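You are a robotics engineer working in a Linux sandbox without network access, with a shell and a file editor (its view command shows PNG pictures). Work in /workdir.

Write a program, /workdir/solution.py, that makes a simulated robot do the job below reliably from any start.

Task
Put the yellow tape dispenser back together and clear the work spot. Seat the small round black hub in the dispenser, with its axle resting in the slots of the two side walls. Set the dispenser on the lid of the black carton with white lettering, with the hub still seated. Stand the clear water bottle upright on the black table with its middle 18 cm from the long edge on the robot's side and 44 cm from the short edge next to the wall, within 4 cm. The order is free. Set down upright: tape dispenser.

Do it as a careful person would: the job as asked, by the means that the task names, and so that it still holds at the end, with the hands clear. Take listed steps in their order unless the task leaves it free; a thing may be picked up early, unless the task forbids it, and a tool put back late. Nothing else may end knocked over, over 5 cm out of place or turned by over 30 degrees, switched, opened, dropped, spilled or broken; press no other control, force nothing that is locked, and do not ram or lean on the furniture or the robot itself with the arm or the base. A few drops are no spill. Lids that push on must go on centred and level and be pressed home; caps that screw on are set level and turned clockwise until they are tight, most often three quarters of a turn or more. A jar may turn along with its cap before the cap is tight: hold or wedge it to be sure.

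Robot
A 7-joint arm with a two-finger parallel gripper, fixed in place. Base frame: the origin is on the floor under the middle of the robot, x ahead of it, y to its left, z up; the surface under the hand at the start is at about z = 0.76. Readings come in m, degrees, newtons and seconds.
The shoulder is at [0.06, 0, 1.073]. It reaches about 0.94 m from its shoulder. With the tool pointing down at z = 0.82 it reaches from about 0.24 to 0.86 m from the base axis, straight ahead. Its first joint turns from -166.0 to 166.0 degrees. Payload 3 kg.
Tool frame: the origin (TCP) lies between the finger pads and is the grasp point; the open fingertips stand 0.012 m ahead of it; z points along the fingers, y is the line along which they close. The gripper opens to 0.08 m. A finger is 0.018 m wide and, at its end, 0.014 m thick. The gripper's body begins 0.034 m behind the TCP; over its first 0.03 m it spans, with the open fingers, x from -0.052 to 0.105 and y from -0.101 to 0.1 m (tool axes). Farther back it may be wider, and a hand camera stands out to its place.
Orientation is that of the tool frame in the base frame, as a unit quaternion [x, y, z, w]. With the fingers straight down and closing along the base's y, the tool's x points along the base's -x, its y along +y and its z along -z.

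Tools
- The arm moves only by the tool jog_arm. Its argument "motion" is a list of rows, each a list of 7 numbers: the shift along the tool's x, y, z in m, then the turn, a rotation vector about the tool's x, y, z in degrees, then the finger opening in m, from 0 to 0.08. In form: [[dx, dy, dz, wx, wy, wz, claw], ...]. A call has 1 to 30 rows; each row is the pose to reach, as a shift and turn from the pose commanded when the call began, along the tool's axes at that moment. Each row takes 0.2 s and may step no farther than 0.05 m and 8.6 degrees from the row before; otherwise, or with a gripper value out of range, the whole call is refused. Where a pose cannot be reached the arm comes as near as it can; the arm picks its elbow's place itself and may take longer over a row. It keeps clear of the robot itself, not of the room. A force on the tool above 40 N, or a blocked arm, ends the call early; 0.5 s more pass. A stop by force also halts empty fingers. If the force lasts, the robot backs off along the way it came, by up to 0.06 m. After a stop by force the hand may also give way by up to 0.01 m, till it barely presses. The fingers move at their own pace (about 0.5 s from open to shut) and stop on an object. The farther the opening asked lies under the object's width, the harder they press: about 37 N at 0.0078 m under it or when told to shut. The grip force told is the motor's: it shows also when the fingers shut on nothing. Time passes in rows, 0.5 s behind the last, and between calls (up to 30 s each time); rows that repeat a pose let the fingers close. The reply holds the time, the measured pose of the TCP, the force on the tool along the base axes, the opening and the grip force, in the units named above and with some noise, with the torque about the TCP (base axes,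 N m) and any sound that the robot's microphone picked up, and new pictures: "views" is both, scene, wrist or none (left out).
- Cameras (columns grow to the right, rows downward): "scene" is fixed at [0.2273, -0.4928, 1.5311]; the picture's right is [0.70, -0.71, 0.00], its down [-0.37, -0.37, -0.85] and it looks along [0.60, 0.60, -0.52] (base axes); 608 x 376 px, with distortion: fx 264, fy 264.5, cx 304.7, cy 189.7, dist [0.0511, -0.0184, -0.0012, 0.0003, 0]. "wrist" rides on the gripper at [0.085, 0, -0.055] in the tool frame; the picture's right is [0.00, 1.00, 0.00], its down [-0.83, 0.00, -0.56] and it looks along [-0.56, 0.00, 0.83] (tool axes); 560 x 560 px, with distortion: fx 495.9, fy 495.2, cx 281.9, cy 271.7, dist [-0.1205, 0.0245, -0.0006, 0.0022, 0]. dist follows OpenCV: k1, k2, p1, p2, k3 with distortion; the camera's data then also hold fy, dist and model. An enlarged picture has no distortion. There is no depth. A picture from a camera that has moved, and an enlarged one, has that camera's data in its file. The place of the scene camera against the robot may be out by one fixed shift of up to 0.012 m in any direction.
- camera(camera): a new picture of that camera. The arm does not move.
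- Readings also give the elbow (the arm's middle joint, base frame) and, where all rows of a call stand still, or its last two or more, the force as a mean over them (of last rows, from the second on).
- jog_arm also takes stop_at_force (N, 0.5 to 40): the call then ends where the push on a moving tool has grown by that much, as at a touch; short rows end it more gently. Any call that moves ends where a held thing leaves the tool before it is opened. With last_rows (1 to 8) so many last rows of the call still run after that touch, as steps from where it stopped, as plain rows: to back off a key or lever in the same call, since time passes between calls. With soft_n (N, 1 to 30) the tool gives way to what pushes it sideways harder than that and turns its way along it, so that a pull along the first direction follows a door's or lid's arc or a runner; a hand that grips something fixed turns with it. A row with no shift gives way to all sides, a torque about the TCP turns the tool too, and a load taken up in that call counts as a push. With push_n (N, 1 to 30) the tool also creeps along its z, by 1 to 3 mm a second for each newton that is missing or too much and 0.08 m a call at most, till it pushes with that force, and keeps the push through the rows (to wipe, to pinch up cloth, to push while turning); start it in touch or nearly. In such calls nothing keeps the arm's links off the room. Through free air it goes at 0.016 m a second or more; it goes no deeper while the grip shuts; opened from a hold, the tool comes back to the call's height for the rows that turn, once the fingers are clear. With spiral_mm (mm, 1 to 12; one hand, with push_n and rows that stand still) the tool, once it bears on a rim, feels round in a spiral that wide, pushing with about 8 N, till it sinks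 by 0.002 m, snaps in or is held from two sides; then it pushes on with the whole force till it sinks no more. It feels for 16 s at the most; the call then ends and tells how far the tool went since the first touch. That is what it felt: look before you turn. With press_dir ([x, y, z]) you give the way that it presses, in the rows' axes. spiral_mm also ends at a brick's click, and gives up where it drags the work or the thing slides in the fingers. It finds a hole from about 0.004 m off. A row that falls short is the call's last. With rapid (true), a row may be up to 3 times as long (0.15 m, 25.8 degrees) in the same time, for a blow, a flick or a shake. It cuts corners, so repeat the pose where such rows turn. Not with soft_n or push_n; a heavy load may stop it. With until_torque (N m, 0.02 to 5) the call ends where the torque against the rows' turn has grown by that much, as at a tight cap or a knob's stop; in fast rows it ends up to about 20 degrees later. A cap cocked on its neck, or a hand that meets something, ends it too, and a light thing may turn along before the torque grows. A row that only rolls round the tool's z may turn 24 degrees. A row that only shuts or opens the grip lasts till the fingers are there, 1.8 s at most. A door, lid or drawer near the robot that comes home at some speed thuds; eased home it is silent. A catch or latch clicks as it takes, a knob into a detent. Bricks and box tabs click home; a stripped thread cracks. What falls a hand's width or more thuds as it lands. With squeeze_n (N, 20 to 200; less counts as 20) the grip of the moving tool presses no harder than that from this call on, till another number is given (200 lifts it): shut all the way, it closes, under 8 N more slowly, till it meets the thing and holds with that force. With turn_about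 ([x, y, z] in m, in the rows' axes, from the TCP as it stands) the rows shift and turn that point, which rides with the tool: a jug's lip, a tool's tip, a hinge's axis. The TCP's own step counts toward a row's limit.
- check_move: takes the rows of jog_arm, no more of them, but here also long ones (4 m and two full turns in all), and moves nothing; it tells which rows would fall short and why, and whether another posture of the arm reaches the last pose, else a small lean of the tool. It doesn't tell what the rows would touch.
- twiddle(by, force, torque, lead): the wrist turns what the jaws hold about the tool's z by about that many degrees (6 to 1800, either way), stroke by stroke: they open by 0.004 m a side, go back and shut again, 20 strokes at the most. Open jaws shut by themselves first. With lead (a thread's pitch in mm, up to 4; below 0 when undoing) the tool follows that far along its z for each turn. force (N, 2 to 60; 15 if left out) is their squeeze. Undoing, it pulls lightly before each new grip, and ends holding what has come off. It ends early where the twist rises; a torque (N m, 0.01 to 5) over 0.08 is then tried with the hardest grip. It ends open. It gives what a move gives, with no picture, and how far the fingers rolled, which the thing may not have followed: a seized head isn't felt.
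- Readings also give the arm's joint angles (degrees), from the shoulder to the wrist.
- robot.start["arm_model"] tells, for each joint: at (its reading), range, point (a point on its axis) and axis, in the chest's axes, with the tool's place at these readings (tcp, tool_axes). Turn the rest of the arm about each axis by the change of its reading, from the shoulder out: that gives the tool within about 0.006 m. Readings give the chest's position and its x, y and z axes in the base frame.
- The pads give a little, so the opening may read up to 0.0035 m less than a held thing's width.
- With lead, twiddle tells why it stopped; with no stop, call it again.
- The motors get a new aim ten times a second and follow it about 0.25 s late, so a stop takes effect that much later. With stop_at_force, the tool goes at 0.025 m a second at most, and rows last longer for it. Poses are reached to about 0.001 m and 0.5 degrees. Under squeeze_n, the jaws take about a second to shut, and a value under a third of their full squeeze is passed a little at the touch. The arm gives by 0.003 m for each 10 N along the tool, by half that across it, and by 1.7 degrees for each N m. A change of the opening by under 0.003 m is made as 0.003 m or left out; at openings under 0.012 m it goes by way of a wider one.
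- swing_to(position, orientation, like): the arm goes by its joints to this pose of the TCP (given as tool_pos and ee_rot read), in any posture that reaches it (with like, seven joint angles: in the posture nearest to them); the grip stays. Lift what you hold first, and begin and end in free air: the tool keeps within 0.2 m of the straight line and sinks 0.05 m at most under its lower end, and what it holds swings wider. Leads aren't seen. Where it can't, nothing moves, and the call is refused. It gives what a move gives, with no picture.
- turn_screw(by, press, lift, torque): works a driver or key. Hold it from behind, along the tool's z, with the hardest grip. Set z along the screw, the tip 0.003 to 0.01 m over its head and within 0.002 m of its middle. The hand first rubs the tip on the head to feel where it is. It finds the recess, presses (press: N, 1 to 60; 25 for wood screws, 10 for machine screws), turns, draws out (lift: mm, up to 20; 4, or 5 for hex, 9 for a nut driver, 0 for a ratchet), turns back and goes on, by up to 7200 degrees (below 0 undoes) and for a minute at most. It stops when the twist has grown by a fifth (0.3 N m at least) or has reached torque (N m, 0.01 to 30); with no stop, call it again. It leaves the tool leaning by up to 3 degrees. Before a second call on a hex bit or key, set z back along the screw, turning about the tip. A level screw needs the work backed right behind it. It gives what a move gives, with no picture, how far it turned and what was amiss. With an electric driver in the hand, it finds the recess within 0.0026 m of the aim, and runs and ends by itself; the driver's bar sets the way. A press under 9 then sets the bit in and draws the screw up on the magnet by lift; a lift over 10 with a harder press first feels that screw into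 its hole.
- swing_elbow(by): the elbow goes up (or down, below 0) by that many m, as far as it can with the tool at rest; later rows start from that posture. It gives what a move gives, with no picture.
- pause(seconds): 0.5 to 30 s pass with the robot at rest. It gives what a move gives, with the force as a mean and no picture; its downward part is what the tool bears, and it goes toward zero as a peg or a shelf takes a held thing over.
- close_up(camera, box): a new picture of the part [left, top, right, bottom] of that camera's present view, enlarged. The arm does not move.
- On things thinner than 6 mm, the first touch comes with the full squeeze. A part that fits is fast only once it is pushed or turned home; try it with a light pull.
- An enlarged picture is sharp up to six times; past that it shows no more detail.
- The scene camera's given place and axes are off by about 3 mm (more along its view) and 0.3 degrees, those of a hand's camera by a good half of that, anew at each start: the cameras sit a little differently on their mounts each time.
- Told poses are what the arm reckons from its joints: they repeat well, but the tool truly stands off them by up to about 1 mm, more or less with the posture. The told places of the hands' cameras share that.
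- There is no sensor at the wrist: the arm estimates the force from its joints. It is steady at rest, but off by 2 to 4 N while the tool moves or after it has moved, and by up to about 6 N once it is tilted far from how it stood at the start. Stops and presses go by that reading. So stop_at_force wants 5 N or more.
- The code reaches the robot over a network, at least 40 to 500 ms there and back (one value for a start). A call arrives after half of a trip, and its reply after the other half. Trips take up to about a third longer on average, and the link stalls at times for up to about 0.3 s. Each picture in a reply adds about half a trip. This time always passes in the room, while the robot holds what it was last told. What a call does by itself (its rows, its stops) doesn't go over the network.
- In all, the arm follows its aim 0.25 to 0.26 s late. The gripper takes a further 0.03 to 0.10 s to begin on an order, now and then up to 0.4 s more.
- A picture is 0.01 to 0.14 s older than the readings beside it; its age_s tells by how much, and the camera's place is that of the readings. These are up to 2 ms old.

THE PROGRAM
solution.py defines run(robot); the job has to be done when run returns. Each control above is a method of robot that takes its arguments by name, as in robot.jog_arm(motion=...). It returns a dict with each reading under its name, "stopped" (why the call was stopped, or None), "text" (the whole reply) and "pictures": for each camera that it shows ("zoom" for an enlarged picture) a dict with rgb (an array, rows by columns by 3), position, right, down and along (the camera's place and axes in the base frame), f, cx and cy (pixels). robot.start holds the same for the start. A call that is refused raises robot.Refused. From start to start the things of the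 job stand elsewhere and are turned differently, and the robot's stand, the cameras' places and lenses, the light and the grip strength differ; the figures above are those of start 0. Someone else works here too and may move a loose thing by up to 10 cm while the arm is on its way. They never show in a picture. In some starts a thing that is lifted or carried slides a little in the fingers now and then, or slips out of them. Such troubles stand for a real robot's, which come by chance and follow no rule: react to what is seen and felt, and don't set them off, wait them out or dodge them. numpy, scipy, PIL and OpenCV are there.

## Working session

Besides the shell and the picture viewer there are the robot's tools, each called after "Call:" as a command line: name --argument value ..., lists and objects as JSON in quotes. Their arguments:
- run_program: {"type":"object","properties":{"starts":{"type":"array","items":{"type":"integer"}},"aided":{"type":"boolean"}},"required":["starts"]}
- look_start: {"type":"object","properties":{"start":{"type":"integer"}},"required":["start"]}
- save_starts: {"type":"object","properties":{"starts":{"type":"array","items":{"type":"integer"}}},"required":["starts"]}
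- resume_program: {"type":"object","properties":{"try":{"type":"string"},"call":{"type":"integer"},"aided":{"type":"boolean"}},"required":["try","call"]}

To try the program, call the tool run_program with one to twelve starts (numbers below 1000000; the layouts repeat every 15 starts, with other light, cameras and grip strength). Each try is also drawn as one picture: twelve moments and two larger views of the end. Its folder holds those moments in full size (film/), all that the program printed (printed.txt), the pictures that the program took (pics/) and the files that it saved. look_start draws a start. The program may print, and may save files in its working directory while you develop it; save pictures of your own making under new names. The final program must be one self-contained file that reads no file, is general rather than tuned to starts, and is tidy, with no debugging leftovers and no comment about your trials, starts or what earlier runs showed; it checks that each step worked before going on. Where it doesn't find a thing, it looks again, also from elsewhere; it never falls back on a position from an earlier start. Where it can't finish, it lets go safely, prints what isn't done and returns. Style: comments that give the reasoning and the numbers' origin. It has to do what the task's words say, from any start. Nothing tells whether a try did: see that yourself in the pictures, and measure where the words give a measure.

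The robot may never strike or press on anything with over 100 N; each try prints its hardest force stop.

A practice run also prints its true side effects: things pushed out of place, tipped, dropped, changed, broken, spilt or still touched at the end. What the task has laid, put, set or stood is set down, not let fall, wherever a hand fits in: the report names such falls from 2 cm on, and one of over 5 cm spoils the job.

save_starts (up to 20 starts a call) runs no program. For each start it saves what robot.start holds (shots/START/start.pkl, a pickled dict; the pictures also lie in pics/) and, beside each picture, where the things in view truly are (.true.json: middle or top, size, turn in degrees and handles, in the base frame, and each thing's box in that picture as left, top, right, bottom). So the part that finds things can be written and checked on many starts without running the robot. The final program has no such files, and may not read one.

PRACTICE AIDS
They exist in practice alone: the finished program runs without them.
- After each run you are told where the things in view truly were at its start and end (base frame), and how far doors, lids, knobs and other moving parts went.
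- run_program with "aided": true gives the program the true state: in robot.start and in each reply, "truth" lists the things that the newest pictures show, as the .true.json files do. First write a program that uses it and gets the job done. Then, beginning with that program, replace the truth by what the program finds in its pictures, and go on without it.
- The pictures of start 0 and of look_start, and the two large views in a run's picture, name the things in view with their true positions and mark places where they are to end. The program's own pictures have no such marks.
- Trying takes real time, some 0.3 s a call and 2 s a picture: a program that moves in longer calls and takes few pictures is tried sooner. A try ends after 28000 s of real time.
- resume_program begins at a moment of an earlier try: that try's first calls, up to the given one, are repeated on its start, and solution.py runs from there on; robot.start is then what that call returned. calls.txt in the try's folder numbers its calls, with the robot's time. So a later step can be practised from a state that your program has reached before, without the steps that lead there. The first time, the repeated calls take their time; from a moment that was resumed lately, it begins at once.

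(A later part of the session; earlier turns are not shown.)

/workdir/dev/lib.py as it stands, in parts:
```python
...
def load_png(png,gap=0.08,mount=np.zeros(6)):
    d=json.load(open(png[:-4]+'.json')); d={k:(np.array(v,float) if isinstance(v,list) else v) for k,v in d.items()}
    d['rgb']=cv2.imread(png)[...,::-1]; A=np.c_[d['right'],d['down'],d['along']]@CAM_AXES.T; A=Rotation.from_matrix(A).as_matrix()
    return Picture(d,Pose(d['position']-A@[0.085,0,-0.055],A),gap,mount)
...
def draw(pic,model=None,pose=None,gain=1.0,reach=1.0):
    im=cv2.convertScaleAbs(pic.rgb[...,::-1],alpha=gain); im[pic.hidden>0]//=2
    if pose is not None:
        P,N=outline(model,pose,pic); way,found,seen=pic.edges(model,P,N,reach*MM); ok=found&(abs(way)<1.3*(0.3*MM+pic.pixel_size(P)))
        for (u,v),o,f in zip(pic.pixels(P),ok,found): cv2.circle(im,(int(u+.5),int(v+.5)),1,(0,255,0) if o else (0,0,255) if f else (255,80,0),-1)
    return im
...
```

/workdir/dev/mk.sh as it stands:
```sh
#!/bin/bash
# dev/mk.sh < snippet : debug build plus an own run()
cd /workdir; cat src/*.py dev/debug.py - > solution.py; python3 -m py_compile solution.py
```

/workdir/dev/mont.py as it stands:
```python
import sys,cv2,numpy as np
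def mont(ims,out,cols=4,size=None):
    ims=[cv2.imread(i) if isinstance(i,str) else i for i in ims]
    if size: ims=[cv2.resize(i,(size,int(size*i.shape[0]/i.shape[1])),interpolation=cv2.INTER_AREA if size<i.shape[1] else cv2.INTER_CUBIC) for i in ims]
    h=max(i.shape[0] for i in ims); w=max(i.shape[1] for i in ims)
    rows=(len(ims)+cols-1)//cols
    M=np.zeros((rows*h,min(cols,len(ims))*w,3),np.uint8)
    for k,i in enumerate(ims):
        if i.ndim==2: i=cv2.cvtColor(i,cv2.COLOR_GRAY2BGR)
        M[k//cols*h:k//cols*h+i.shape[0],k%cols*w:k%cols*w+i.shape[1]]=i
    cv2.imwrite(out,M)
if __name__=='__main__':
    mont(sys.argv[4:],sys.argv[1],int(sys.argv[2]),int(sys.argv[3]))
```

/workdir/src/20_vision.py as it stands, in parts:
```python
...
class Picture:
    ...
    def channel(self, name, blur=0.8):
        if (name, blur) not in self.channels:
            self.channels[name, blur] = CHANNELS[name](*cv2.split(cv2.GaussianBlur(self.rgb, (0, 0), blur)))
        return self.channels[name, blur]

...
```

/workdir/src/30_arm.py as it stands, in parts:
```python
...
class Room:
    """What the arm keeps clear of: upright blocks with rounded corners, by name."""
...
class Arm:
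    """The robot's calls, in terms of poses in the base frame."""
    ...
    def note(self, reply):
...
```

View /tmp/m.png

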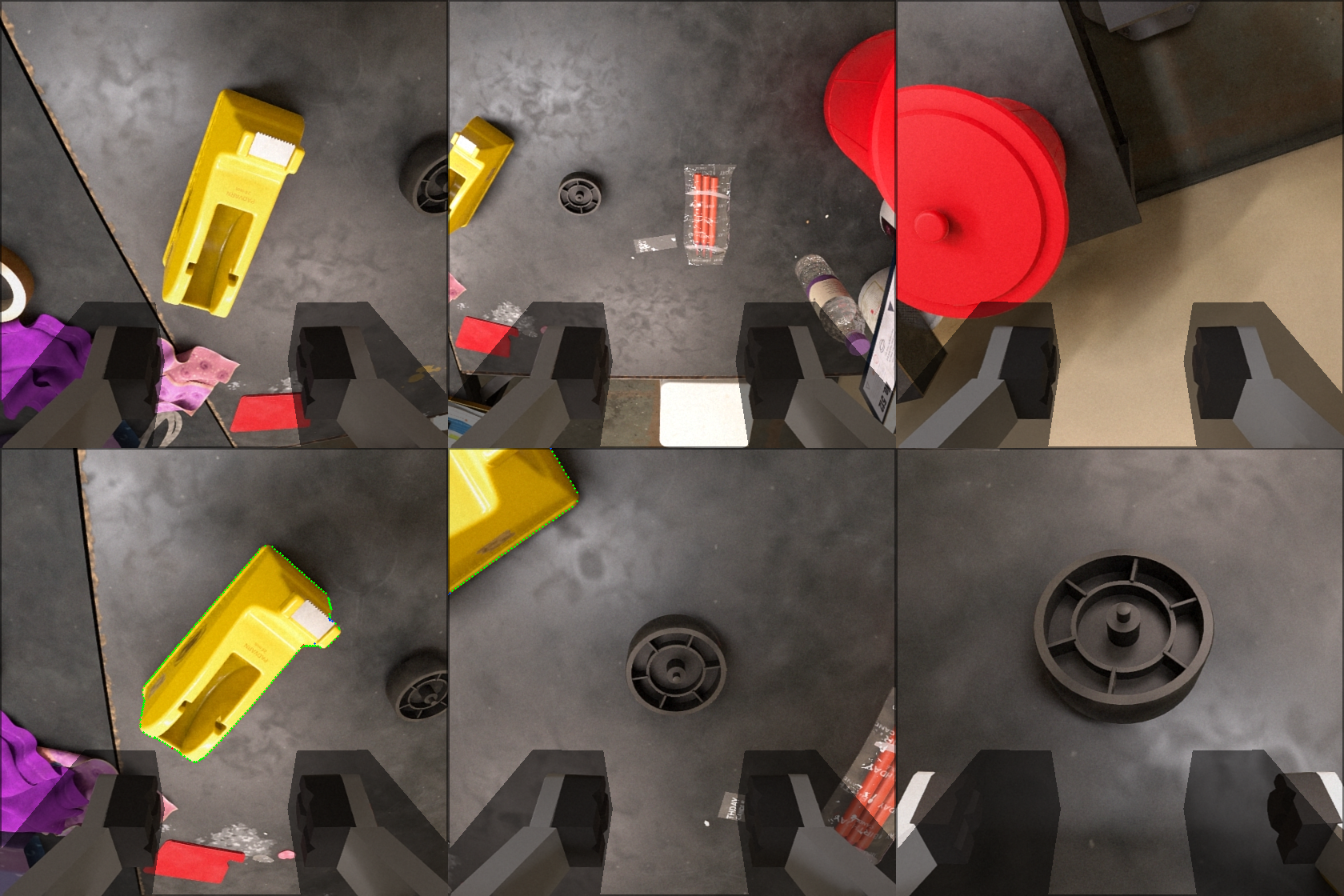

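```bash
cd /workdir && cat > /tmp/a.py <<'E'
import sys; sys.path.insert(0,'/workdir/dev')
from lib import *
ims=[]
for f in ('022_start47/pics/122','022_start47/pics/036','022_start52/pics/167'):
    try: p=load_png(f'/workdir/runs/{f}_wrist.png',gap=0.0375)
    except Exception as e: print(sorted(glob.glob('/workdir/runs/022_start52/pics/*wrist.png'))[-14:]); continue
    c=p.channel('pure yellow'); 
    im=np.dstack([(c>0.3)*255,(c>0.1)*255,(c>-0.1)*255]).astype(np.uint8)
    ims.append(np.vstack([draw(p),im]))
    if '122' in f: print(p.rgb[230,250:330:4].astype(int))
cv2.imwrite('/tmp/m.png',cv2.resize(np.hstack(ims),None,fx=.8,fy=.8))
E
python3 /tmp/a.py
```

```text
[[225 176   2]
 [222 174   0]
 [232 191  19]
 [251 234  92]
 [246 230  87]
 [249 233  90]
 [247 228  84]
 [246 226  83]
 [245 226  80]
 [246 224  76]
 [247 223  73]
 [250 223  75]
 [250 223  73]
 [249 222  69]
 [254 225  74]
 [251 221  69]
 [247 217  66]
 [252 224  72]
 [243 215  61]
 [249 223  72]]
['/workdir/runs/022_start52/pics/134_wrist.png', '/workdir/runs/022_start52/pics/140_wrist.png', '/workdir/runs/022_start52/pics/142_wrist.png', '/workdir/runs/022_start52/pics/162_wrist.png', '/workdir/runs/022_start52/pics/164_wrist.png', '/workdir/runs/022_start52/pics/166_wrist.png', '/workdir/runs/022_start52/pics/168_wrist.png', '/workdir/runs/022_start52/pics/171_wrist.png', '/workdir/runs/022_start52/pics/175_wrist.png', '/workdir/runs/022_start52/pics/177_wrist.png', '/workdir/runs/022_start52/pics/197_wrist.png', '/workdir/runs/022_start52/pics/202_wrist.png', '/workdir/runs/022_start52/pics/204_wrist.png', '/workdir/runs/022_start52/pics/228_wrist.png']
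```

View /tmp/m.png

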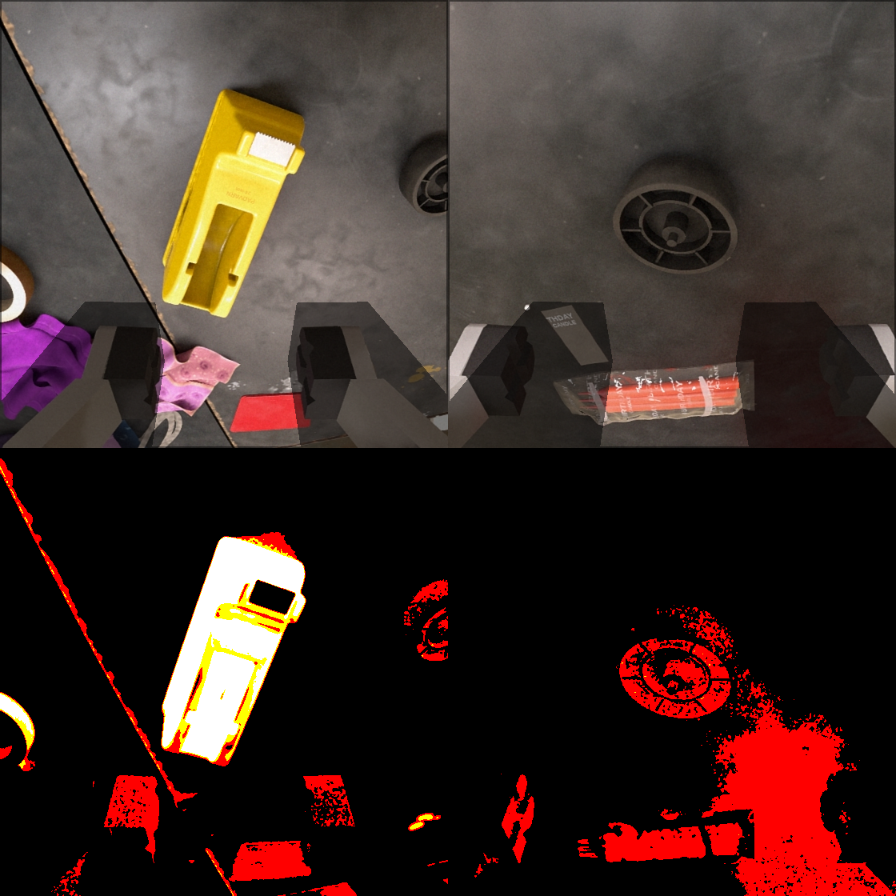

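```bash
cd /workdir && dev/mk.sh <<'E'
def run(robot):
    arm=Arm(robot,Room()); arm.opening=0
    for t in robot.start.get('truth') or []: print(t)
    for k in range(4):
        r=arm.note(robot.jog_arm(motion=[[0,0,0,0,0,0,0]],views="both"))
        print(r['clock'],r['tool_pos'],r['finger_gap'],r['grasp_force'],r['ft_force'],r['stopped'],[(t['name'],t.get('centre'),t.get('yaw'),t.get('tilt')) for t in r['truth'] if 'tape' in t['name']])
E
```

```text
(no output)
```

Call:
resume_program --try "022_start52" --call 125 --aided true

```text
start 52: the program ran to its end; ended at 216 s after 4 calls; force stops 0; side effects: dispenser was dropped, not set down; tape dispenser was let fall 7 cm into its place; picture: runs/031_start52/film.png
truly, at the start (base frame, m): tape hub middle [0.615, -0.015, 0.781], turned 120.0 degrees; dispenser hub seat top [0.897, 0.226, 0.796], turned -5.0 degrees; tape dispenser middle [0.894, 0.193, 0.811], turned -5.0 degrees; carton top top [0.769, 0.598, 1.034], turned 90.0 degrees; water bottle middle [0.772, 0.411, 0.878], turned 38.0 degrees; black work table top [0.66, -0.137, 0.76], turned 90.0 degrees; bucket lid middle [0.456, 0.503, 1.038], turned 90.0 degrees; red bucket middle [0.456, 0.503, 0.888], turned 90.0 degrees
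truly, at the end (base frame, m): tape hub middle [0.64, -0.247, 0.833], turned -37.0 degrees; dispenser hub seat top [0.639, -0.247, 0.796], turned -127.0 degrees; tape dispenser middle [0.612, -0.227, 0.811], turned -127.0 degrees; carton top top [0.769, 0.598, 1.034], turned 90.0 degrees; black work table top [0.66, -0.137, 0.76], turned 90.0 degrees; front old tape scrap middle [0.604, -0.174, 0.788], turned -37.0 degrees; rear old tape scrap middle [0.641, -0.295, 0.79], turned 143.0 degrees; spare flowered rag middle [0.813, -0.421, 0.767], its own corners [[0.827, -0.279, 0.761], [0.755, -0.429, 0.762], [0.792, -0.559, 0.762], [0.845, -0.406, 0.785]], 41% lying open; fondant heart middle [0.924, -0.122, 0.761], turned -175.0 degrees; cake scraper middle [0.947, -0.264, 0.762], turned 90.0 degrees; large purple rag middle [0.765, -0.54, 0.774], its own corners [[0.801, -0.374, 0.775], [0.671, -0.549, 0.76], [0.751, -0.691, 0.767], [0.837, -0.539, 0.766]], 31% lying open
truly, parts that move: carton lid turns from 0 (shut) to 115 (open) degrees: -0 at the start, -0 to -0 on the way, -0 at the end
.639, -0.247, 0.796], 'size': [0.046, 0.077], 'yaw': -127.0}
{'name': 'tape dispenser', 'centre': [0.612, -0.227, 0.811], 'size': [0.081, 0.207, 0.102], 'yaw': -127.0, 'tilt': 0, 'foot_top_z': [0.76, 0.861]}
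{'name': 'water bottle', 'centre': [0.772, 0.411, 0.878], 'size': [0.061, 0.059, 0.235], 'yaw': 38.0, 'tilt': 0, 'foot_top_z': [0.76, 0.995]}
{'name': 'black work table', 'top': [0.66, -0.137, 0.76], 'size': [1.645, 0.77], 'yaw': 90.0}
{'name': 'rear old tape scrap', 'centre': [0.641, -0.295, 0.79], 'size': [0.027, 0.016, 0.0], 'yaw': 143.0, 'tilt': 86, 'foot_top_z': [0.782, 0.798]}
{'name': 'icing crumb', 'centre': [0.874, -0.159, 0.761], 'size': [0.006, 0.004, 0.002], 'yaw': -110.0, 'tilt': 0, 'foot_top_z': [0.76, 0.762]}
{'name': 'spare flowered rag', 'centre': [0.813, -0.421, 0.767], 'corners': [[0.718, -0.452, 0.768], [0.792, -0.559, 0.762], [0.902, -0.378, 0.774], [0.827, -0.279, 0.761]], 'top_z': 0.791, 'own_corners': [[0.827, -0.279, 0.761], [0.755, -0.429, 0.762], [0.792, -0.559, 0.762], [0.845, -0.406, 0.785]], 'lies_open': 0.41}
{'name': 'fondant heart', 'centre': [0.924, -0.122, 0.761], 'size': [0.021, 0.026, 0.002], 'yaw': -175.0, 'tilt': 0, 'foot_top_z': [0.76, 0.762]}
{'name': 'cake scraper', 'centre': [0.947, -0.264, 0.762], 'size': [0.16, 0.111, 0.004], 'yaw': 90.0, 'tilt': 0, 'foot_top_z': [0.76, 0.764]}
212.6 [0.6141, -0.2285, 0.9751] 0.0 28.3 [-0.1, -3.0, 0.0] None [('tape hub', [0.64, -0.247, 0.833], -37.0, 90), ('tape dispenser', [0.612, -0.227, 0.811], -127.0, 0), ('front old tape scrap', [0.604, -0.174, 0.788], -37.0, 86), ('rear old tape scrap', [0.641, -0.295, 0.79], 143.0, 86)]
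213.6 [0.6141, -0.2285, 0.9751] 0.0 28.1 [-0.1, -3.0, 0.1] None [('tape hub', [0.64, -0.247, 0.833], -37.0, 90), ('tape dispenser', [0.612, -0.227, 0.811], -127.0, 0), ('front old tape scrap', [0.604, -0.174, 0.788], -37.0, 86), ('rear old tape scrap', [0.641, -0.295, 0.79], 143.0, 86)]
214.6 [0.6141, -0.2285, 0.9751] 0.0 28.2 [-0.2, -3.0, 0.0] None [('tape hub', [0.64, -0.247, 0.833], -37.0, 90), ('tape dispenser', [0.612, -0.227, 0.811], -127.0, 0), ('front old tape scrap', [0.604, -0.174, 0.788], -37.0, 86), ('rear old tape scrap', [0.641, -0.295, 0.79], 143.0, 86)]
215.7 [0.6141, -0.2285, 0.9751] 0.0 28.4 [-0.1, -3.1, 0.0] None [('tape hub', [0.64, -0.247, 0.833], -37.0, 90), ('tape dispenser', [0.612, -0.227, 0.811], -127.0, 0), ('front old tape scrap', [0.604, -0.174, 0.788], -37.0, 86), ('rear old tape scrap', [0.641, -0.295, 0.79], 143.0, 86)]
```

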